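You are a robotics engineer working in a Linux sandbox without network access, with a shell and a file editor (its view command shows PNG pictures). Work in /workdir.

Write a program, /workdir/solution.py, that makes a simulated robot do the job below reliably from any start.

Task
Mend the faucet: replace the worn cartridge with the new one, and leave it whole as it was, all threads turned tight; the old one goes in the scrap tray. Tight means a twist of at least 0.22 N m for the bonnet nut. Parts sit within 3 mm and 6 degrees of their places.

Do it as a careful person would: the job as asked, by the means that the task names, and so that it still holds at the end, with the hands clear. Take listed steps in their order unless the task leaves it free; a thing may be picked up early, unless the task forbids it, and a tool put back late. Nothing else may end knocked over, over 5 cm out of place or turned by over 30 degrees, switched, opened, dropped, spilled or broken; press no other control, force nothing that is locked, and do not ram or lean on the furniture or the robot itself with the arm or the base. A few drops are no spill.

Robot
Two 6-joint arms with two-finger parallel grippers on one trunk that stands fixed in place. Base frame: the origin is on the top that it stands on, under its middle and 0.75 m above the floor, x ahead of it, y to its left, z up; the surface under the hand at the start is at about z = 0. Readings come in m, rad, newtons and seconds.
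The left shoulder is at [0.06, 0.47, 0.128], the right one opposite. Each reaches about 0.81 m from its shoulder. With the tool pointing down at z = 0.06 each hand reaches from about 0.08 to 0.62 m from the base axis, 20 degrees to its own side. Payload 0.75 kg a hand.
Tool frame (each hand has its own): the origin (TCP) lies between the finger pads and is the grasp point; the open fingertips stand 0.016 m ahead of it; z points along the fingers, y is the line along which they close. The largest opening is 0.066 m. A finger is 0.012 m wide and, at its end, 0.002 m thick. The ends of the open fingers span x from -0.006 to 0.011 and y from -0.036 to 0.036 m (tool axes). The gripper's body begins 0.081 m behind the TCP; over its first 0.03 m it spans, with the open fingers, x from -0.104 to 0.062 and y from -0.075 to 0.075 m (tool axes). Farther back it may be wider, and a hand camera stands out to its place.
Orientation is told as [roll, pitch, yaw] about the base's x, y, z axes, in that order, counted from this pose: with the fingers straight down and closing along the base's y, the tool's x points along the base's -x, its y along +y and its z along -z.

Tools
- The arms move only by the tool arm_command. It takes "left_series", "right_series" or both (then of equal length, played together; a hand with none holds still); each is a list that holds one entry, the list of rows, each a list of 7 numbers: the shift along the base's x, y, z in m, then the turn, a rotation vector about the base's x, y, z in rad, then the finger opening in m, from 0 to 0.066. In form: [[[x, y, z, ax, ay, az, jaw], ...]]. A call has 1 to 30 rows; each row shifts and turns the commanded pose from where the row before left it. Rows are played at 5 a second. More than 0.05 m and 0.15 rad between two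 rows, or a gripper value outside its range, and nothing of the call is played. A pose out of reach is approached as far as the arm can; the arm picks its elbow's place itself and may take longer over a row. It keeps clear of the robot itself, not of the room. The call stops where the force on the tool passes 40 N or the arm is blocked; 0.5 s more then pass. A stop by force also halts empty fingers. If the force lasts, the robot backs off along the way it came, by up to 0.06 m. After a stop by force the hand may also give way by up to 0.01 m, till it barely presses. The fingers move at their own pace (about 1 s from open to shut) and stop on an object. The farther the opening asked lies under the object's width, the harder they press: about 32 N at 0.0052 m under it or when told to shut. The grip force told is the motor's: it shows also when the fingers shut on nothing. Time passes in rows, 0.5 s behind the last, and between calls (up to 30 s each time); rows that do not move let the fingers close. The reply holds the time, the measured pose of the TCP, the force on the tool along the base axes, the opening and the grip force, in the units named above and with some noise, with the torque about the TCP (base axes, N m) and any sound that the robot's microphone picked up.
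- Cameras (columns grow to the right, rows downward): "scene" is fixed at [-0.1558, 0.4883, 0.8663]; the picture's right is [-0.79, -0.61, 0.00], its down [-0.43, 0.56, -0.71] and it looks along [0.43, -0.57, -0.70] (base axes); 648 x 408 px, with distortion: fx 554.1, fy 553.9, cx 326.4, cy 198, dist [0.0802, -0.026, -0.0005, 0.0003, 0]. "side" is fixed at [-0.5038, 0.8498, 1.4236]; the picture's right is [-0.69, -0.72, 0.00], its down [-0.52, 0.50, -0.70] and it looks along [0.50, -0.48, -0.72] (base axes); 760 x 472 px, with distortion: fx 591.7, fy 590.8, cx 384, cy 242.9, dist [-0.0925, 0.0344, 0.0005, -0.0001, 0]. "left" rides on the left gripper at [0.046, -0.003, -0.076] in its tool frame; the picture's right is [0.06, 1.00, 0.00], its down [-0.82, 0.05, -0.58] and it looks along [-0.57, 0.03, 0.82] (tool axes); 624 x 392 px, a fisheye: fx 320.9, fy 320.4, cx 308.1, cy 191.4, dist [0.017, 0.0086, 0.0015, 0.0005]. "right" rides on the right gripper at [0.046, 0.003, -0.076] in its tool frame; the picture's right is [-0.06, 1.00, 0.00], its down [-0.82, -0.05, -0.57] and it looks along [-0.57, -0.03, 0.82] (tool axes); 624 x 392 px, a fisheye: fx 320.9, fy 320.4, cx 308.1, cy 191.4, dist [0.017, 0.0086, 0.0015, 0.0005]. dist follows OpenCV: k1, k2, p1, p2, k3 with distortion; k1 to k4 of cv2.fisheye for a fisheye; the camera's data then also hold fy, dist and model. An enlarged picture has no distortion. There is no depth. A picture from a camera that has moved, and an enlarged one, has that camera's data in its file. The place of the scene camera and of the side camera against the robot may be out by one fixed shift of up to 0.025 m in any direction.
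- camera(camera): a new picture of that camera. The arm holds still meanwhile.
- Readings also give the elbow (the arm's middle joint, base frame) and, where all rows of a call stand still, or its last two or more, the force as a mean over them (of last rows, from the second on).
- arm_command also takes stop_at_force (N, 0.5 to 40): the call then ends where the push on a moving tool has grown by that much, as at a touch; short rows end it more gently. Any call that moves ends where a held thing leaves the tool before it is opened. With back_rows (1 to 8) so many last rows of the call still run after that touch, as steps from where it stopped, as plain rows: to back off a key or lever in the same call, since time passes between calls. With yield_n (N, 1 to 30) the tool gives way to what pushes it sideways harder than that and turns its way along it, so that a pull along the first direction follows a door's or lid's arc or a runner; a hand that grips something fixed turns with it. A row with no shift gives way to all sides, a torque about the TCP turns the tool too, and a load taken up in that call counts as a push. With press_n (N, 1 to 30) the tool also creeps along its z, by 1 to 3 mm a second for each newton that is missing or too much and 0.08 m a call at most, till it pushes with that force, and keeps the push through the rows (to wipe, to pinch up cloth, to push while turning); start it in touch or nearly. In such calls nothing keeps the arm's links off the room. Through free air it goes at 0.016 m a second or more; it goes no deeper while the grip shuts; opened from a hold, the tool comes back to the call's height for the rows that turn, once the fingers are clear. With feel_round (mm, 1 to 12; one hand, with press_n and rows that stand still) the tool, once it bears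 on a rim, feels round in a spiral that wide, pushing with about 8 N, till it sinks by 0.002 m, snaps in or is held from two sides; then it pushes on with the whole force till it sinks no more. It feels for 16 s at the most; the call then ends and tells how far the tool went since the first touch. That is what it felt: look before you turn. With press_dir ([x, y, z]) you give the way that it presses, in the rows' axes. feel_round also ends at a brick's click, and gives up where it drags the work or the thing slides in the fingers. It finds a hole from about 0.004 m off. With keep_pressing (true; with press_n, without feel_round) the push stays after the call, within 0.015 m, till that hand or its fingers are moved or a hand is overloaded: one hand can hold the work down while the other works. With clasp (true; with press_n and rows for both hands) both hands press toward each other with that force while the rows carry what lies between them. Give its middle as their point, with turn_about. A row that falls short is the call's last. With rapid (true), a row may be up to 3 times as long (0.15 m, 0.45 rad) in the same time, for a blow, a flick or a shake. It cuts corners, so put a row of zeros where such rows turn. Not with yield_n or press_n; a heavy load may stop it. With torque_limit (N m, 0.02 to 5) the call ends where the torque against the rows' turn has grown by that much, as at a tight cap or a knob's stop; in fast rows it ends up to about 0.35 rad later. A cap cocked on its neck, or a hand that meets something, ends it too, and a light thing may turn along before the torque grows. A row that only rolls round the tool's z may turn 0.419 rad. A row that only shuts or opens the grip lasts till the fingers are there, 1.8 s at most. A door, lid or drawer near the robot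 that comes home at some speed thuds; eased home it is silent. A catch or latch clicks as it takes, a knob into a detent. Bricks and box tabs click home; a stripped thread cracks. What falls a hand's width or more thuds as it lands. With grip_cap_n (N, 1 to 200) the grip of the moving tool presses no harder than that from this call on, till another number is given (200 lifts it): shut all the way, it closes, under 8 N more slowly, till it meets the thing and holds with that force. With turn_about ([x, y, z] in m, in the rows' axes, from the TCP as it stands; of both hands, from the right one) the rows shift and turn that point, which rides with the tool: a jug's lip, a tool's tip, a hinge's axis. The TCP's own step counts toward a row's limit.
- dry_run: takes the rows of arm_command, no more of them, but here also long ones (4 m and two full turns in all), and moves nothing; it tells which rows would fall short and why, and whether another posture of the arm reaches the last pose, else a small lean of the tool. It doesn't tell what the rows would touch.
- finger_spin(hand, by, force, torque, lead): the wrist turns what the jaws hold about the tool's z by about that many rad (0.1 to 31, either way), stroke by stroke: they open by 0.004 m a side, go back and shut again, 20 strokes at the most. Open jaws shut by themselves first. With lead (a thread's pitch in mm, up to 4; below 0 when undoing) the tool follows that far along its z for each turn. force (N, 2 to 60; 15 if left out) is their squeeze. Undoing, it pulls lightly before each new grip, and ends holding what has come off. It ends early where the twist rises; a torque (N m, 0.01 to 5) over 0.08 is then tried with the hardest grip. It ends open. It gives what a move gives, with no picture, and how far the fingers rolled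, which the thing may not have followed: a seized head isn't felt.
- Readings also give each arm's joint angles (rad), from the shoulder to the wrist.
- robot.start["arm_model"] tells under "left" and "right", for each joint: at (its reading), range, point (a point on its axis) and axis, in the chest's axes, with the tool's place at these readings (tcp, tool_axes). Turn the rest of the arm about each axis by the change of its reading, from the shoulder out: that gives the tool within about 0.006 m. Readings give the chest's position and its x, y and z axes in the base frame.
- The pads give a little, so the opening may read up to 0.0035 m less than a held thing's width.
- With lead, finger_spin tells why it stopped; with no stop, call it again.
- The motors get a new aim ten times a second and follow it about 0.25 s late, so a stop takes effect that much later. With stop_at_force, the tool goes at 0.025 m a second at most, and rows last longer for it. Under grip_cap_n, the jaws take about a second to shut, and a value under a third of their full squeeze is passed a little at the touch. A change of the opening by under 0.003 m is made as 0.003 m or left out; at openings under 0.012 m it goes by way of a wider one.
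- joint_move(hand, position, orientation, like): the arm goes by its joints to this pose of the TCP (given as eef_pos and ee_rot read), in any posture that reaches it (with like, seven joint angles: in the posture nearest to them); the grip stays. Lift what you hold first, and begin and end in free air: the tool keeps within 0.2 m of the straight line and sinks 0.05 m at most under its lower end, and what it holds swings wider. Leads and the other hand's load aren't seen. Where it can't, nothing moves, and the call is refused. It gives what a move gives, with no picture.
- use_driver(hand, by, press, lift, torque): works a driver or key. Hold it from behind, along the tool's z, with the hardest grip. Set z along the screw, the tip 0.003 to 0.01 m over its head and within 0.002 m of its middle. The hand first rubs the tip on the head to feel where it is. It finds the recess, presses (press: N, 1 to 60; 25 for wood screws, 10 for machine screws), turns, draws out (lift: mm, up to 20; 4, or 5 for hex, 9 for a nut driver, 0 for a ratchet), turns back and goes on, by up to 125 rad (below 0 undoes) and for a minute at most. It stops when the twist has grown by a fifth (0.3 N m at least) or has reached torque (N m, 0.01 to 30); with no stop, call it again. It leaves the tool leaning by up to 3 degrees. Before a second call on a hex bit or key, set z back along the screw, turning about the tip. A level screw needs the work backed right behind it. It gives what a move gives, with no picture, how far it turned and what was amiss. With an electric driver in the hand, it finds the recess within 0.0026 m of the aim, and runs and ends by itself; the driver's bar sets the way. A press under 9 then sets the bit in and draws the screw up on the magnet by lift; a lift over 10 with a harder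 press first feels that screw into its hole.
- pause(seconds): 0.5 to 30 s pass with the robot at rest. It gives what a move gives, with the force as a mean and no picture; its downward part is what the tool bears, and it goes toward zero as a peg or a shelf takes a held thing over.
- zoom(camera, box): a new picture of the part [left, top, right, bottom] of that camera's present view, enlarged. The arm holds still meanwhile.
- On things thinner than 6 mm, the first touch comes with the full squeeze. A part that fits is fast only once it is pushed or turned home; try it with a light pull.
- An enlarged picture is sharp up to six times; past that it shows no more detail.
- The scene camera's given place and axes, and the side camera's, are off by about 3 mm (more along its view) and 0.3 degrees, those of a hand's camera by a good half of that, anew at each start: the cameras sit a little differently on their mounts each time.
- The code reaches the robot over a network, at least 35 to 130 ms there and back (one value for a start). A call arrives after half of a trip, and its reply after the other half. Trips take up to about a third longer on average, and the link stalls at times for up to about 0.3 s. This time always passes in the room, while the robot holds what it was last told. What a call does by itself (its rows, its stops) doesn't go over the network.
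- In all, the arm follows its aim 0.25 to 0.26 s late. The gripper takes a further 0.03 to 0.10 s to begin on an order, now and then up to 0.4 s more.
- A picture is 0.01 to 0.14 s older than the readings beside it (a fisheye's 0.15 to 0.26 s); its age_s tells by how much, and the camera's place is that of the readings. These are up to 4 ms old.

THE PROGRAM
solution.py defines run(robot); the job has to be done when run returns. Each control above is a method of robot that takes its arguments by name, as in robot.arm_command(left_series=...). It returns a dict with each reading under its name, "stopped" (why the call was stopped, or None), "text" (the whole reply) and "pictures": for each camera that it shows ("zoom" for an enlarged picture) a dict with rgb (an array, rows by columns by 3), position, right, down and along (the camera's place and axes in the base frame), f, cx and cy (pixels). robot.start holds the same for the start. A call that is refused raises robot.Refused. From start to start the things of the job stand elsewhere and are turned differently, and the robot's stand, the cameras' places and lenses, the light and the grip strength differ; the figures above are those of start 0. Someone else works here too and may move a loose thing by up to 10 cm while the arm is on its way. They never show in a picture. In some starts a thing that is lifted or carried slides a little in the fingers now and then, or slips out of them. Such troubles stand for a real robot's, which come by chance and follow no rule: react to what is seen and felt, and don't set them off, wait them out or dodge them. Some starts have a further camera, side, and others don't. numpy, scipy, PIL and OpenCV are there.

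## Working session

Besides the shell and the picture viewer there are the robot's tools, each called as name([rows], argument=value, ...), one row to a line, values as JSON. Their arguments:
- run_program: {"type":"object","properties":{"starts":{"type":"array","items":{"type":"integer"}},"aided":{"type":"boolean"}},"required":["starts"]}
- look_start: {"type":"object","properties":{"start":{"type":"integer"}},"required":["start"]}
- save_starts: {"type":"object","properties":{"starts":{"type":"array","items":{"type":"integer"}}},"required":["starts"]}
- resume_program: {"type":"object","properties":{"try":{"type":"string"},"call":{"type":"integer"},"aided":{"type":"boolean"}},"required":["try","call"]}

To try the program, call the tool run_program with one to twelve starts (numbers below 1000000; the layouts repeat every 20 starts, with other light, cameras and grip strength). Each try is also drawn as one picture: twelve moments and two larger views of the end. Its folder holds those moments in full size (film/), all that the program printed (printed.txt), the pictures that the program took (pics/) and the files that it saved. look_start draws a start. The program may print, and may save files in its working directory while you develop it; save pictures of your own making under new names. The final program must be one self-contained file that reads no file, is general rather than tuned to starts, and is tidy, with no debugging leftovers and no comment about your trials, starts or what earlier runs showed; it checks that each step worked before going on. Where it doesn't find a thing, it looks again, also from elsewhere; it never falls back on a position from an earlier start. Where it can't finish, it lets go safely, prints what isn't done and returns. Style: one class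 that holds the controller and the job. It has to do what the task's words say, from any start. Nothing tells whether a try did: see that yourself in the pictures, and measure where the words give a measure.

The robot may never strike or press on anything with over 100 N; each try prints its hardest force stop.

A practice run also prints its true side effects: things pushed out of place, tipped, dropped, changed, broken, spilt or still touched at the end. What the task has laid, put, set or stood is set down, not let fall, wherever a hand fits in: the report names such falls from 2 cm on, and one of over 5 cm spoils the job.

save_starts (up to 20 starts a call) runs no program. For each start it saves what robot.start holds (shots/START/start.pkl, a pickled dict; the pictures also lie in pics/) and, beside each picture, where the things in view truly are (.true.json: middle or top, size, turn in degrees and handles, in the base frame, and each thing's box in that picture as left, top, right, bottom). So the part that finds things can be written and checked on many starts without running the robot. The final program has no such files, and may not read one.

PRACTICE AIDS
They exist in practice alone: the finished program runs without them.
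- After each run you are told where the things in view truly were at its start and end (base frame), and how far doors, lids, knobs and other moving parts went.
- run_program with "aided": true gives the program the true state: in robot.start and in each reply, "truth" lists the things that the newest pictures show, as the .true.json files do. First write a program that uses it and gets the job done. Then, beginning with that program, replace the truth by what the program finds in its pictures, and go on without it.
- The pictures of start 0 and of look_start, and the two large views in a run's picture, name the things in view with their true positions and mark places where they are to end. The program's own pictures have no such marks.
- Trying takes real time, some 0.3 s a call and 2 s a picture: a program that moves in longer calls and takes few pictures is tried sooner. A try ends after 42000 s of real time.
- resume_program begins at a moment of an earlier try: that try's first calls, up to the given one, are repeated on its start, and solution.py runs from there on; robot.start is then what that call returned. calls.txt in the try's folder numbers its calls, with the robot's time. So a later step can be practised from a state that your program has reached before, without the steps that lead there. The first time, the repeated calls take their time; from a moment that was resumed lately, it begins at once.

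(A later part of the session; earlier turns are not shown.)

run_program(starts=[4,6,7,13,34,35], aided=true)

```text
start 4: the program ran to its end; ended at 416 s after 305 calls; force stops 0; side effects: none; picture: runs/022_start4/film.png
truly, at the start (base frame, m): spare faucet middle [0.283, -0.082, 0.05], turned -78.0 degrees; new cartridge middle [0.379, 0.125, 0.042], turned 130.0 degrees; trim dome middle [0.312, -0.076, 0.105], turned -78.0 degrees; mixer lever middle [0.286, -0.082, 0.144], turned -78.0 degrees; scrap tray top [0.308, -0.305, 0.004], turned -84.0 degrees; scrap tray middle [0.308, -0.305, 0.013], turned -84.0 degrees; parts tray middle [0.358, 0.204, 0.005], turned -92.0 degrees; faucet leaflet middle [0.577, -0.095, 0.133], turned -89.0 degrees
truly, at the end (base frame, m): spare faucet middle [0.283, -0.082, 0.05], turned -78.0 degrees; new cartridge middle [0.379, 0.125, 0.042], turned 130.0 degrees; trim dome middle [0.311, -0.077, 0.105], turned -81.0 degrees; mixer lever middle [0.206, -0.027, 0.039], turned 129.0 degrees; worn cartridge middle [0.312, -0.076, 0.104], turned -78.0 degrees; scrap tray top [0.308, -0.305, 0.004], turned -84.0 degrees; faucet leaflet middle [0.577, -0.095, 0.133], turned -89.0 degrees; scrap tray middle [0.308, -0.305, 0.013], turned -84.0 degrees; orange t-shirt middle [0.436, 0.453, 0.036], its own corners (two of the hem, then the upper outer ends) [[0.44, 0.374, 0.005], [0.432, 0.446, 0.005], [0.534, 0.502, 0.005], [0.359, 0.398, 0.005]], the middle of its top edge [0.459, 0.537, 0.009], 21% lying open; washing tub middle [0.445, 0.45, 0.035], turned -90.0 degrees; parts tray middle [0.358, 0.204, 0.005], turned -92.0 degrees
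Trying again: the fingers did not close on the nut.
Trying again: the fingers did not close on the nut.
Trying again: the fingers did not close on the nut.
Trying again: the fingers did not close on the nut.
Trying again: the fingers did not close on the nut.
306 RuntimeError: gave up

start 6: the program ran to its end; ended at 57 s after 42 calls; force stops 0; side effects: none; picture: runs/022_start6/film.png
truly, at the start (base frame, m): spare faucet middle [0.296, -0.104, 0.05], turned -114.0 degrees; new cartridge middle [0.348, 0.1, 0.042], turned 136.0 degrees; trim dome middle [0.323, -0.116, 0.105], turned -114.0 degrees; mixer lever middle [0.299, -0.105, 0.144], turned -114.0 degrees; scrap tray top [0.371, -0.347, 0.004], turned -85.0 degrees; orange t-shirt middle [0.436, 0.403, 0.036], its own corners (two of the hem, then the upper outer ends) [[0.44, 0.324, 0.005], [0.432, 0.396, 0.005], [0.534, 0.452, 0.005], [0.359, 0.348, 0.005]], the middle of its top edge [0.459, 0.487, 0.009], 21% lying open; washing tub middle [0.445, 0.4, 0.035], turned -90.0 degrees; scrap tray middle [0.371, -0.347, 0.013], turned -85.0 degrees; faucet leaflet middle [0.579, -0.104, 0.133], turned -85.0 degrees; parts tray middle [0.345, 0.153, 0.005], turned -89.0 degrees
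truly, at the end (base frame, m): spare faucet middle [0.296, -0.104, 0.05], turned -114.0 degrees; new cartridge middle [0.348, 0.1, 0.042], turned 136.0 degrees; trim dome middle [0.323, -0.116, 0.105], turned -114.0 degrees; mixer lever middle [0.299, -0.105, 0.144], turned -114.0 degrees; scrap tray top [0.371, -0.347, 0.004], turned -85.0 degrees; orange t-shirt middle [0.436, 0.403, 0.036], its own corners (two of the hem, then the upper outer ends) [[0.44, 0.324, 0.005], [0.432, 0.396, 0.005], [0.534, 0.452, 0.005], [0.359, 0.348, 0.005]], the middle of its top edge [0.459, 0.487, 0.009], 21% lying open; scrap tray middle [0.371, -0.347, 0.013], turned -85.0 degrees; washing tub middle [0.445, 0.4, 0.035], turned -90.0 degrees
43 RuntimeError: the faucet is not to be seen

start 7: the program ran to its end; ended at 531 s after 352 calls; force stops 0; side effects: none; picture: runs/022_start7/film.png
truly, at the start (base frame, m): spare faucet middle [0.179, -0.044, 0.05], turned -91.0 degrees; new cartridge middle [0.236, 0.129, 0.042], turned 146.0 degrees; trim dome middle [0.208, -0.045, 0.105], turned -91.0 degrees; mixer lever middle [0.182, -0.044, 0.144], turned -91.0 degrees; scrap tray top [0.238, -0.299, 0.004], turned -101.0 degrees; faucet leaflet middle [0.464, -0.013, 0.133], turned -92.0 degrees; parts tray middle [0.26, 0.195, 0.005], turned -90.0 degrees; scrap tray middle [0.238, -0.299, 0.013], turned -101.0 degrees
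truly, at the end (base frame, m): spare faucet middle [0.18, -0.046, 0.05], turned -92.0 degrees; new cartridge middle [0.236, 0.129, 0.042], turned 146.0 degrees; trim dome middle [0.206, -0.034, 0.122], turned -70.0 degrees; bonnet nut middle [0.209, -0.047, 0.102], turned -77.0 degrees; mixer lever middle [-0.082, -0.113, 0.014], turned 109.0 degrees; worn cartridge middle [0.209, -0.047, 0.104], turned -92.0 degrees; scrap tray top [0.238, -0.299, 0.004], turned -101.0 degrees; orange t-shirt middle [0.336, 0.453, 0.036], its own corners (two of the hem, then the upper outer ends) [[0.34, 0.374, 0.005], [0.332, 0.446, 0.005], [0.434, 0.502, 0.005], [0.259, 0.398, 0.005]], the middle of its top edge [0.359, 0.537, 0.009], 21% lying open; faucet leaflet middle [0.464, -0.013, 0.133], turned -92.0 degrees; washing tub middle [0.345, 0.45, 0.035], turned -90.0 degrees; scrap tray middle [0.238, -0.299, 0.013], turned -101.0 degrees; parts tray middle [0.26, 0.195, 0.005], turned -90.0 degrees
Trying again: the fingers did not close on the nut.
Trying again: the faucet is not where it stood.
Trying again: the faucet is not where it stood.
Trying again: the faucet is not where it stood.
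Trying again: the faucet is not where it stood.
353 RuntimeError: gave up

start 13: the program ran to its end; ended at 543 s after 370 calls; force stops 0; side effects: none; picture: runs/022_start13/film.png
truly, at the start (base frame, m): spare faucet middle [0.258, 0.019, 0.05], turned -76.0 degrees; new cartridge middle [0.249, 0.211, 0.042], turned 27.0 degrees; trim dome middle [0.287, 0.027, 0.105], turned -76.0 degrees; mixer lever middle [0.261, 0.02, 0.144], turned -76.0 degrees; scrap tray top [0.25, -0.245, 0.004], turned -55.0 degrees; faucet leaflet middle [0.481, 0.028, 0.133], turned -93.0 degrees; scrap tray middle [0.25, -0.245, 0.013], turned -55.0 degrees; parts tray middle [0.264, 0.251, 0.005], turned -92.0 degrees
truly, at the end (base frame, m): spare faucet middle [0.259, 0.021, 0.05], turned -75.0 degrees; new cartridge middle [0.249, 0.211, 0.042], turned 27.0 degrees; trim dome middle [0.288, 0.042, 0.122], turned -70.0 degrees; bonnet nut middle [0.288, 0.029, 0.102], turned -75.0 degrees; mixer lever middle [0.096, -0.154, 0.014], turned 94.0 degrees; worn cartridge middle [0.288, 0.029, 0.104], turned -75.0 degrees; scrap tray top [0.25, -0.245, 0.004], turned -55.0 degrees; faucet leaflet middle [0.481, 0.028, 0.133], turned -93.0 degrees; parts tray middle [0.264, 0.251, 0.005], turned -92.0 degrees; scrap tray middle [0.25, -0.245, 0.013], turned -55.0 degrees
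Trying again: the faucet is not where it stood.
Trying again: the faucet is not where it stood.
Trying again: the faucet is not where it stood.
Trying again: the faucet is not where it stood.
Trying again: the faucet is not where it stood.
371 RuntimeError: gave up

start 34: the program ran to its end; ended at 112 s after 68 calls; force stops 0; side effects: none; picture: runs/022_start34/film.png
truly, at the start (base frame, m): spare faucet middle [0.286, 0.032, 0.05], turned -56.0 degrees; new cartridge middle [0.295, 0.221, 0.042], turned 80.0 degrees; trim dome middle [0.311, 0.048, 0.105], turned -56.0 degrees; mixer lever middle [0.289, 0.034, 0.144], turned -56.0 degrees; worn cartridge middle [0.311, 0.048, 0.104], turned -56.0 degrees; scrap tray top [0.339, -0.192, 0.004], turned -90.0 degrees; parts tray middle [0.278, 0.29, 0.005], turned -73.0 degrees; scrap tray middle [0.339, -0.192, 0.013], turned -90.0 degrees; faucet leaflet middle [0.525, 0.03, 0.133], turned -88.0 degrees
truly, at the end (base frame, m): spare faucet middle [0.287, 0.033, 0.05], turned -56.0 degrees; new cartridge middle [0.295, 0.221, 0.042], turned 80.0 degrees; trim dome middle [0.311, 0.049, 0.105], turned -56.0 degrees; mixer lever middle [0.076, 0.23, 0.014], turned 60.0 degrees; worn cartridge middle [0.311, 0.049, 0.104], turned -56.0 degrees; scrap tray top [0.339, -0.192, 0.004], turned -90.0 degrees; faucet leaflet middle [0.525, 0.03, 0.133], turned -88.0 degrees; parts tray middle [0.278, 0.29, 0.005], turned -73.0 degrees; scrap tray middle [0.339, -0.192, 0.013], turned -90.0 degrees
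Trying again: the lever slipped out of the fingers.
69 KeyError: 'lever lost'

start 35: the program ran to its end; ended at 436 s after 291 calls; force stops 0; side effects: none; picture: runs/022_start35/film.png
truly, at the start (base frame, m): spare faucet middle [0.327, -0.041, 0.05], turned -109.0 degrees; new cartridge middle [0.349, 0.217, 0.042], turned 77.0 degrees; trim dome middle [0.355, -0.05, 0.105], turned -109.0 degrees; mixer lever middle [0.33, -0.042, 0.144], turned -109.0 degrees; scrap tray top [0.366, -0.295, 0.004], turned -95.0 degrees; scrap tray middle [0.366, -0.295, 0.013], turned -95.0 degrees; parts tray middle [0.36, 0.199, 0.005], turned -92.0 degrees; faucet leaflet middle [0.57, 0.018, 0.133], turned -88.0 degrees
truly, at the end (base frame, m): spare faucet middle [0.328, -0.041, 0.05], turned -109.0 degrees; new cartridge middle [0.349, 0.217, 0.042], turned 77.0 degrees; trim dome middle [0.355, -0.05, 0.105], turned -109.0 degrees; mixer lever middle [0.332, -0.038, 0.145], turned -118.0 degrees; scrap tray top [0.366, -0.295, 0.004], turned -95.0 degrees; faucet leaflet middle [0.57, 0.018, 0.133], turned -88.0 degrees; scrap tray middle [0.366, -0.295, 0.013], turned -95.0 degrees; parts tray middle [0.36, 0.199, 0.005], turned -92.0 degrees; orange t-shirt middle [0.436, 0.453, 0.036], its own corners (two of the hem, then the upper outer ends) [[0.44, 0.374, 0.005], [0.432, 0.446, 0.005], [0.534, 0.502, 0.005], [0.359, 0.398, 0.005]], the middle of its top edge [0.459, 0.537, 0.009], 21% lying open; washing tub middle [0.445, 0.45, 0.035], turned -90.0 degrees
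Trying again: the faucet is not where it stood.
Trying again: the faucet is not where it stood.
Trying again: the faucet is not where it stood.
Trying again: the faucet is not where it stood.
Trying again: the faucet is not where it stood.
292 RuntimeError: gave up
```

```bash
cd /workdir && wc -l sol.py && sed -n 1,420p sol.py
```

```text
935 sol.py
"""Replaces the cartridge of a mixer faucet, guided by the two hand cameras."""
import itertools

import cv2
import numpy as np
from scipy.spatial.transform import Rotation

SIDE = {"left": 1, "right": -1}
DOWN = np.diag([-1.0, 1.0, -1.0])
UP = np.array([0.0, 0.0, 1.0])
JOINTS = [0, 1, 3, 4, 5, 6]
OPEN = 0.066

# Survey stations: x, distance to the hand's own side, z, turn inward and lean in degrees.
STATIONS = [(0.15, 0.32, 0.28, 0, -15), (0.22, 0.24, 0.24, 10, 25), (0.31, 0.32, 0.25, 55, 0),
            (0.24, 0.22, 0.29, 95, 0), (0.32, 0.12, 0.23, 120, 0), (0.31, 0.09, 0.23, 45, 0),
            (0.19, 0.08, 0.25, 5, 0), (0.24, 0.07, 0.23, -40, 0), (0.27, 0.13, 0.27, -90, 0)]


def rot(vector):
    return cv2.Rodrigues(np.asarray(vector, float))[0]


def rotvec(matrix):
    return Rotation.from_matrix(matrix).as_rotvec()


def facing(yaw, lean=0.0):
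    """Tool axes with the fingers down and the camera looking along yaw."""
    return rot([0, 0, yaw]) @ rot([0, -lean, 0]) @ DOWN


def unit(vectors):
    return vectors / (np.linalg.norm(vectors, axis=-1, keepdims=True) + 1e-12)


def lattice(reach, step, dimensions=2):
    """Shifts on a square grid about zero."""
    line = np.arange(-round(reach / step), round(reach / step) + 1) * step
    return np.pad(list(itertools.product(line, repeat=dimensions)), ((0, 0), (0, 3 - dimensions)))


def box_lines(back, front, side, height):
    """The upper edges of a box, and the lower ones with the way that their faces look."""
    corners = [(back, -side), (front, -side), (front, side), (back, side)]
    pairs = list(zip(corners, corners[1:] + corners, [(0, -1, 0), (1, 0, 0), (0, 1, 0), (-1, 0, 0)]))
    return [((*a, height), (*b, height)) for a, b, _ in pairs] + [((*a, 0), (*b, 0), way) for a, b, way in pairs]


def heading(axes):
    return np.arctan2(-axes[0, 1], axes[1, 1])


def wrap(angle):
    return (angle + np.pi) % (2 * np.pi) - np.pi


def stacked(*levels):
    """One shape made of several, each raised by a height."""
    whole = dict(levels[0][0], rings=[], solids=[], screens=[], lines=[])
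    for shape, z in levels:
        whole["rings"] += [(radius, height + z, *middle) for radius, height, *middle in shape.get("rings", [])]
        for kind in ("solids", "screens"):
            whole[kind] += [(radius, low + z, high + z) for radius, low, high in shape.get(kind, [])]
        whole["lines"] += [(a + z * UP, b + z * UP, *way) for a, b, *way in shape.get("lines", [])]
    return whole


PLATE = [(0.029, 0.064), (0.029, -0.05), (0.02, -0.07), (0, -0.078), (-0.02, -0.07), (-0.029, -0.05),
         (-0.029, 0.064), (-0.017, 0.076), (0.017, 0.076)]
BODY = {"lines": box_lines(-0.100, 0.0448, 0.0897, 0.0235)
        + [((*a, 0.03), (*b, 0.03)) for a, b in zip(PLATE, PLATE[1:] + PLATE)],
        "rings": [(0.027, 0.088), (0.0207, 0.0985), (0.0184, 0.0985)],
        "screens": [(0.028, 0.03, 0.088), (0.021, 0.088, 0.098)], "colour": "wood", "patch": (-0.045, 0.024, 0.07), "turns": 72}
TRAY = {"lines": box_lines(-0.05, 0.05, 0.06, 0.025), "colour": "red", "patch": (0, 0.015, 0.052), "turns": 36}
CARTRIDGE = {"rings": [(0.0172, 0.043), (0.0115, 0.043), (0.0113, 0.0575), (0.004, 0.0575), (0.0037, 0.0755)],
             "solids": [(0.0175, 0, 0.043), (0.0115, 0.043, 0.0575), (0.004, 0.0575, 0.0755)],
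             "seat": 0.066, "grip": 0.063, "width": 0.0225, "guided": 0.027, "clear": 0.04, "push": 30}
PARTS = {
    "worn cartridge": dict(CARTRIDGE, colour="other", patch=(0, 0.03, 0.02)),
    "new cartridge": dict(CARTRIDGE, colour="blue", patch=(0, 0.03, 0.018), sink=0.003),
    "nut": {"rings": [(0.0238, 0.022), (0.012, 0.0225)], "solids": [(0.0245, 0, 0.022)],
            "seat": 0.090, "grip": 0.022, "width": 0.0482, "guided": 0.003, "clear": 0.055, "push": 12,
            "colour": "brass", "patch": (0, 0.02, 0.025)},
    "dome": {"rings": [(0.026, 0.0298), (0.0123, 0.033)], "solids": [(0.028, 0, 0.028)],
             "seat": 0.088, "grip": 0.024, "width": 0.055, "guided": 0.003, "clear": 0.06, "push": 14,
             "colour": "other", "patch": (0, 0.025, 0.028)},
    "lever": {"rings": [(0.0171, 0.026), (0.0027, 0.0275, 0, 0.005), (0.0027, 0.0275, 0, -0.005)],
              "lines": [((-0.022, 0.0096 * y, 0.0235), (-0.07, 0.0065 * y, 0.0335)) for y in (1, -1)],
              "solids": [(0.02, 0, 0.018)], "screens": [(0.0171, 0.018, 0.026)], "turns": 72,
              "seat": 0.126, "grip": 0.019, "width": 0.0393, "guided": 0.01, "clear": 0.024, "push": 13,
              "colour": "other", "patch": (-0.01, 0.025, 0.024)}}
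TRANSIT = 0.2
THREAD, PITCH = 0.006, 0.002
GOOD_FIT, FAINT_FIT = 0.23, 0.17
TRAY_FLOOR = 0.004
CELL = 0.004
TABLE = np.dstack(np.meshgrid(np.arange(0, 0.62, CELL), np.arange(-0.62, 0.62, CELL), [0.0], indexing="ij"))


class Mender:
    def __init__(self, robot):
        self.robot = robot
        self.now = robot.start
        self.chain = {}
        for hand in SIDE:
            model = robot.start["arm_model"][hand]
            chest = np.array(robot.start["chest position"])
            self.chain[hand] = (np.array(model["at"])[JOINTS], unit(np.array(model["axis"])[JOINTS]),
                                np.array(model["point"])[JOINTS] + chest, np.array(model["tcp"]) + chest,
                                Rotation.from_matrix(np.array(model["tool_axes"]).T).as_matrix())
        # Per hand: six joint offsets, then the shift and turn of the camera on its mount.
        self.error = {hand: np.zeros(12) for hand in SIDE}
        self.height_error = {hand: 0.0 for hand in SIDE}
        self.aim = {hand: self.reading(hand) for hand in SIDE}
        self.jaw = {hand: OPEN for hand in SIDE}
        self.clear, self.table_tone = {}, {}
        self.fitted = ["worn cartridge", "nut", "dome", "lever"]
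        self.places = {name: (None, 0.0) for name in ("faucet", "scrap tray", "new cartridge")}
        self.held = {}
        self.slack = 0.0
        self.stale = False
        self.snapped = False

    # ---- kinematics ----

    def forward(self, hand, angles):
        """TCP, tool axes and Jacobian at these joint angles."""
        at, axes, points, tcp, tool = self.chain[hand]
        turn, shift, moved_axes, moved_points = np.eye(3), np.zeros(3), [], []
        for axis, point, change in zip(axes, points, angles - at):
            moved_axes.append(turn @ axis)
            moved_points.append(turn @ point + shift)
            step = rot(axis * change)
            shift = shift + turn @ (point - step @ point)
            turn = turn @ step
        place = turn @ tcp + shift
        return place, turn @ tool, np.vstack([np.cross(moved_axes, place - moved_points).T, np.transpose(moved_axes)])

    def inverse(self, hand, place, axes):
        angles = np.array(self.now[hand + "_joint angles"])[JOINTS]
        for _ in range(40):
            here, turn, jacobian = self.forward(hand, angles)
            miss = np.r_[place - here, rotvec(axes @ turn.T)]
            if np.abs(miss).max() < 1e-6:
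                break
            step = np.linalg.solve(jacobian.T @ jacobian + 1e-5 * np.eye(6), jacobian.T @ miss)
            angles += step * min(1.0, 0.4 / np.abs(step).max())
        return angles

    def reading(self, hand):
        axes = Rotation.from_euler("xyz", self.now[hand + "_ee_rot"]).as_matrix() @ DOWN
        return np.array(self.now[hand + "_eef_pos"]), axes

    def corrected(self, hand, angles):
        place, axes, _ = self.forward(hand, angles + self.error[hand][:6])
        return place - self.height_error[hand] * UP, axes

    def pose(self, hand):
        """Where the tool truly is."""
        return self.corrected(hand, self.inverse(hand, *self.reading(hand)))

    def as_read(self, hand, place, axes):
        """What the readings will tell when the tool truly has this pose."""
        angles = self.inverse(hand, place + self.height_error[hand] * UP, axes)
        return self.forward(hand, angles - self.error[hand][:6])[:2]

    # ---- motion ----

    def play(self, hand, shift=(0, 0, 0), turn=(0, 0, 0), rows=1, rest=0, **options):
        """Shifts and turns the commanded pose in equal rows."""
        shift, turn = np.asarray(shift, float), np.asarray(turn, float)
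        series = [[*map(float, np.r_[shift, turn] / rows), self.jaw[hand]]] * rows + [[0.0] * 6 + [self.jaw[hand]]] * rest
        self.aim[hand] = self.aim[hand][0] + shift, rot(turn) @ self.aim[hand][1]
        for first in range(0, len(series), 30):
            self.now = self.robot.arm_command(**{hand + "_series": [series[first:first + 30]]}, **options)
            self.snapped |= "snap" in self.now["text"]
            if self.now["stopped"]:
                self.aim[hand] = self.reading(hand)
                break
        if hand in self.held:
            name = self.held[hand][0]
            if "left the tool" in (self.now["stopped"] or "") or self.now[hand + "_opening"] < PARTS[name]["width"] - 0.008:
                del self.held[hand]
                self.places[name] = None
                raise RuntimeError(f"the {name} slipped out of the fingers")
        return self.now["stopped"]

    def move(self, hand, place, axes, speed=0.03, rest=0):
        """Changes the command by what lies between the tool and its goal."""
        here, now_axes = self.reading(hand)
        goal, goal_axes = self.as_read(hand, np.asarray(place, float), axes)
        shift, turn = goal - here, rotvec(goal_axes @ now_axes.T)
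        rows = int(max(np.linalg.norm(shift) / speed, np.linalg.norm(turn) / 0.14)) + 1
        if self.play(hand, shift, turn, rows, rest):
            raise RuntimeError(f"the {hand} hand was stopped on its way")

    def stand_aside(self, hand):
        self.travel(hand, np.array([0.24, 0.48 * SIDE[hand], 0.28]), facing(0))

    def wrist(self, hand, place=None, axes=None):
        """How far the hand is turned counterclockwise from the line of its arm."""
        place, axes = self.pose(hand) if place is None else (place, axes)
        return wrap(heading(axes) - self.bearing(hand, place)[0])

    def shoulder(self, hand):
        return self.chain[hand][2][1]

    def bearing(self, hand, place):
        offset = place - self.shoulder(hand)
        return np.arctan2(offset[1], offset[0]), np.hypot(*offset[:2])

    def reach(self, hand, height, lean=0.0):
        """How far from its shoulder the tool gets at this height, with the elbow still bent."""
        rise = height + 0.2 * np.cos(lean) - self.shoulder(hand)[2]
        return np.sqrt(0.592 ** 2 - rise ** 2) + 0.2 * np.sin(lean)

    def least_lean(self, hand, place):
        distance = self.bearing(hand, place)[1]
        return next((lean for lean in np.radians(np.arange(0, 50, 3)) if self.reach(hand, 0.19, lean) > distance), 0.9)

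    def force(self, hand):
        return self.now[hand + "_ft_force"][2]

    def steer(self, hand, goal, axes, step):
        """One step up or down toward a goal, with most of the side error taken out."""
        here, turn = self.pose(hand)
        miss = goal - here
        self.move(hand, here + [0.65 * miss[0], 0.65 * miss[1], np.clip(miss[2], -step, step)],
                  rot(0.6 * rotvec(axes @ turn.T)) @ turn, speed=0.004)

    def descend(self, hand, goal, axes):
        """Goes straight down to a goal by the readings; False if the tool comes to bear on something."""
        forces = []
        for _ in range(70):
            miss = goal - self.pose(hand)[0]
            if miss[2] > -0.001:
                return True
            self.steer(hand, goal, axes, 0.003 if miss[2] > -0.015 else 0.006)
            forces.append(self.force(hand))
            if forces[-1] > max(11, np.median(forces) + 6):
                break
        return False

    def travel(self, hand, goal, axes):
        """Up to the transit height, across, and down to the goal."""
        here, turn = self.pose(hand)
        far, swing = np.linalg.norm((goal - here)[:2]) > 0.02, self.wrist(hand, goal, axes) - self.wrist(hand)
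        if (far or abs(swing) > 0.3) and here[2] < TRANSIT - 0.015:
            self.move(hand, [*here[:2], TRANSIT + 0.005], turn)
        if abs(swing) > 1.8:
            self.roll(hand, swing - np.sign(swing))
        if (far or abs(swing) > 0.3) and goal[2] < TRANSIT - 0.02:
            self.move(hand, [*goal[:2], TRANSIT], axes)
        self.move(hand, goal, axes, rest=1)

    def grip(self, hand, opening):
        self.jaw[hand] = opening
        self.play(hand)
        return self.now[hand + "_opening"]

    def roll(self, hand, angle, rise=0.0, pace=0.3, **options):
        """Turns the last joint alone; a positive angle is counterclockwise from above."""
        return self.play(hand, rise * UP, -angle * self.aim[hand][1][:, 2], int(abs(angle) / pace) + 1, **options)

    # ---- cameras ----

    def look(self, hand):
        picture = self.robot.camera(camera=hand)["pictures"][hand]
        place, axes = self.reading(hand)
        camera_axes = Rotation.from_matrix(np.array([picture[k] for k in ("right", "down", "along")]).T).as_matrix()
        view = {"hand": hand, "rgb": picture["rgb"], "angles": self.inverse(hand, place, axes),
                "mount": (axes.T @ (picture["position"] - place), axes.T @ camera_axes),
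                "focus": np.array([picture["f"], picture["fy"]]), "centre": np.array([picture["cx"], picture["cy"]]),
                "dist": np.array(picture["dist"], float),
                "clear": self.clear.get(hand)}
        if hand in self.held:
            self.check_hold(view)
        return view

    def camera_pose(self, view):
        error = self.error[view["hand"]]
        place, axes = self.corrected(view["hand"], view["angles"])
        return place + axes @ (view["mount"][0] + error[6:9]), axes @ rot(error[9:]) @ view["mount"][1]

    @staticmethod
    def pixels(view, points):
        """Fisheye projection of points given in the camera's own axes."""
        radius = np.hypot(points[..., :1], points[..., 1:2]) + 1e-9
        angle = np.arctan2(radius, points[..., 2:])
        square, k = angle * angle, view["dist"]
        angle = angle * (1 + square * (k[0] + square * (k[1] + square * (k[2] + square * k[3]))))
        return points[..., :2] * (angle / radius) * view["focus"] + view["centre"]

    def project(self, view, points):
        place, axes = self.camera_pose(view)
        return self.pixels(view, (points - place) @ axes)

    @staticmethod
    def rays(view, pixels):
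        flat = (pixels - view["centre"]) / view["focus"]
        angles = np.linspace(0, 1.5, 600)
        bent = angles * np.polyval(np.r_[view["dist"][::-1], 1], angles ** 2)
        angle = np.interp(np.linalg.norm(flat, axis=-1), bent, angles)[..., None]
        return np.concatenate([unit(flat) * np.sin(angle), np.cos(angle)], -1)

    def calibrate(self, views):
        """Fits the joint offsets and camera mounts so that the rays of matched features meet."""
        sift = cv2.SIFT_create(1200, contrastThreshold=0.015, enable_precise_upscale=True)
        features, matches = [], []
        for view in views:
            keys, marks = sift.detectAndCompute(cv2.cvtColor(view["rgb"], cv2.COLOR_RGB2GRAY), None)
            spots = np.array([key.pt for key in keys])
            features.append((spots, np.sqrt(marks / marks.sum(1, keepdims=True)), self.rays(view, spots)))
        for (i, a), (j, b) in itertools.combinations(enumerate(features), 2):
            distance = 2 - 2 * a[1] @ b[1].T
            best, second = np.partition(distance, 1, axis=1)[:, :2].T
            partner = distance.argmin(1)
            good = (best < 0.55 * second) & (np.linalg.norm(a[0] - b[0][partner], axis=1) > 6)
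            matches.append((np.full(good.sum(), i), np.full(good.sum(), j), a[2][good], b[2][partner[good]]))
        first, second, rays_a, rays_b = map(np.concatenate, zip(*matches))

        def misses(error):
            self.error = dict(zip(SIDE, error.reshape(2, 12)))
            places, axes = map(np.array, zip(*map(self.camera_pose, views)))
            a, b = np.einsum("nij,nj->ni", axes[first], rays_a), np.einsum("nij,nj->ni", axes[second], rays_b)
            base = places[second] - places[first]
            scale = np.sqrt((np.cross(a, base) ** 2).sum(1) + (np.cross(b, base) ** 2).sum(1))
            return views[0]["focus"][0] * (np.cross(a, b) * base).sum(1) / scale

        prior = np.tile(np.r_[0.03, 0.01, 0.01, 0.06, 0.03, 0.06, [0.002] * 3, [0.003] * 3], 2) ** -2
        error = np.zeros(24)
        for width in np.repeat([12, 5, 2, 1, 0.5, 0.3], 3):
            miss = misses(error)
            weight = 1 / (1 + (miss / width) ** 2) ** 2 / (3 * width) ** 2
            slope = np.array([(misses(error + step) - miss) / 1e-6 for step in np.eye(24) * 1e-6])
            error = error - np.linalg.solve(slope * weight @ slope.T + np.diag(prior), slope @ (weight * miss) + prior * error)
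        agreeing = np.abs(misses(error)) < 0.7
        hands = np.array([view["hand"] for view in views])
        self.dbg = [(a, b, int(agreeing[(hands[first] == a) & (hands[second] == b)].sum())) for a, b in (('left','left'),('left','right'),('right','right'))]
        return min(agreeing[(hands[first] == hand) & (hands[second] == hand)].sum() for hand in SIDE)

    # ---- shape matching ----

    @staticmethod
    def edge_map(view, blur):
        """Thin edges as vectors at twice their angle, spread by blur pixels."""
        if "edges" not in view:
            smooth = cv2.GaussianBlur(np.log(view["rgb"].astype(np.float32) + 25), (0, 0), 0.9)
            gx, gy = (cv2.Sobel(smooth, -1, *way, scale=0.125) for way in ((1, 0), (0, 1)))
            size = np.sqrt((gx * gx + gy * gy).sum(2)) + 1e-6
            gain = (size / cv2.dilate(size, np.ones((3, 3)))) ** 2 / (size * (size + 0.04))
            view["edges"] = {0: np.dstack([(gx * gx - gy * gy).sum(2) * gain, 2 * (gx * gy).sum(2) * gain])}
        if blur not in view["edges"]:
            view["edges"][blur] = cv2.GaussianBlur(view["edges"][0], (0, 0), blur) * np.hypot(1, blur)
        return view["edges"][blur]

    @staticmethod
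    def sample(image, pixels):
        if not pixels.size:
            return np.zeros(pixels.shape[:2] + image.shape[2:])
        pixels = pixels.astype(np.float32)
        return cv2.remap(image, pixels[..., 0], pixels[..., 1], cv2.INTER_LINEAR)

    @staticmethod
    def outline(shape, eye):
        """Points and directions of the edges that an eye, given in the shape's own axes, can see."""
        points, ways = [np.zeros((0, 3))], [np.zeros((0, 3))]

        def line(start, end):
            start, end = np.array(start, float), np.array(end, float)
            count = int(np.linalg.norm(end - start) / 0.004) + 2
            points.append(start + np.outer((np.arange(count) + 0.5) / count, end - start))
            ways.append(np.tile(unit(end - start), (count, 1)))

        for radius, z, *middle in shape.get("rings", []):
            angle = np.linspace(0, 2 * np.pi, int(16 + radius * 1600), endpoint=False)
            points.append(np.c_[np.c_[np.cos(angle), np.sin(angle)] * radius + (middle or 0), angle * 0 + z])
            ways.append(np.c_[-np.sin(angle), np.cos(angle), angle * 0])
        bearing, distance = np.arctan2(eye[1], eye[0]), np.hypot(*eye[:2])
        for radius, low, high in shape.get("solids", []):
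            for sign in (1, -1) if distance > 1.15 * radius else ():
                angle = bearing + sign * np.arccos(radius / distance)
                line(*([radius * np.cos(angle), radius * np.sin(angle), z] for z in (low, high)))
        for start, end, *outward in shape.get("lines", []):
            if not outward or (eye - start) @ outward[0] > 0.01:
                line(start, end)
        points, ways = np.concatenate(points), np.concatenate(ways)
        seen, ray = np.ones(len(points), bool), eye - points
        for radius, low, high in shape.get("solids", []) + shape.get("screens", []):
            enter, leave = np.maximum((low - points[:, 2]) / ray[:, 2], 0), (high - 3e-4 - points[:, 2]) / ray[:, 2]
            nearest = -(points[:, :2] * ray[:, :2]).sum(1) / ((ray[:, :2] ** 2).sum(1) + 1e-12)
            closest = points[:, :2] + ray[:, :2] * np.clip(nearest, enter, leave)[:, None]
            seen &= (leave <= enter) | (np.linalg.norm(closest, axis=1) > radius - 3e-4)
        return points[seen], ways[seen]

    def sight(self, shape, view, place, axes, eye=None):
        """Edge points of a shape at this pose, as offsets from its place, with their normals in the picture."""
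        eye, eye_axes = eye or self.camera_pose(view)
        points, ways = self.outline(shape, axes.T @ (eye - place))
        points, ways = points @ axes.T, ways @ axes.T
        pixels = self.pixels(view, (place + points - eye) @ eye_axes)
        along = unit(self.pixels(view, (place + points + 1e-4 * ways - eye) @ eye_axes) - pixels)
        inside = self.sample(view["clear"], pixels[None])[0] > 0.99
        return points[inside], pixels[inside], along[inside, ::-1] * [1, -1]

    def strength(self, view, pixels, normals, blur):
        edges = self.sample(self.edge_map(view, blur), pixels)
        return edges[..., 0] * (normals[:, 0] ** 2 - normals[:, 1] ** 2) + edges[..., 1] * 2 * normals.prod(1)

    def scan(self, shape, views, place, axes, shifts, blur):
        """Mean edge strength of the shape at each of these shifts from a pose."""
        total, count = np.zeros(len(shifts)), 30
        for view in views:
            eye, eye_axes = self.camera_pose(view)
            points, _, normals = self.sight(shape, view, place, axes, (eye, eye_axes))
            if len(points):
                pixels = self.pixels(view, ((place + points - eye) @ eye_axes) + (shifts @ eye_axes)[:, None])
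                total += self.strength(view, pixels, normals, blur).sum(1)
                count += len(points)
```

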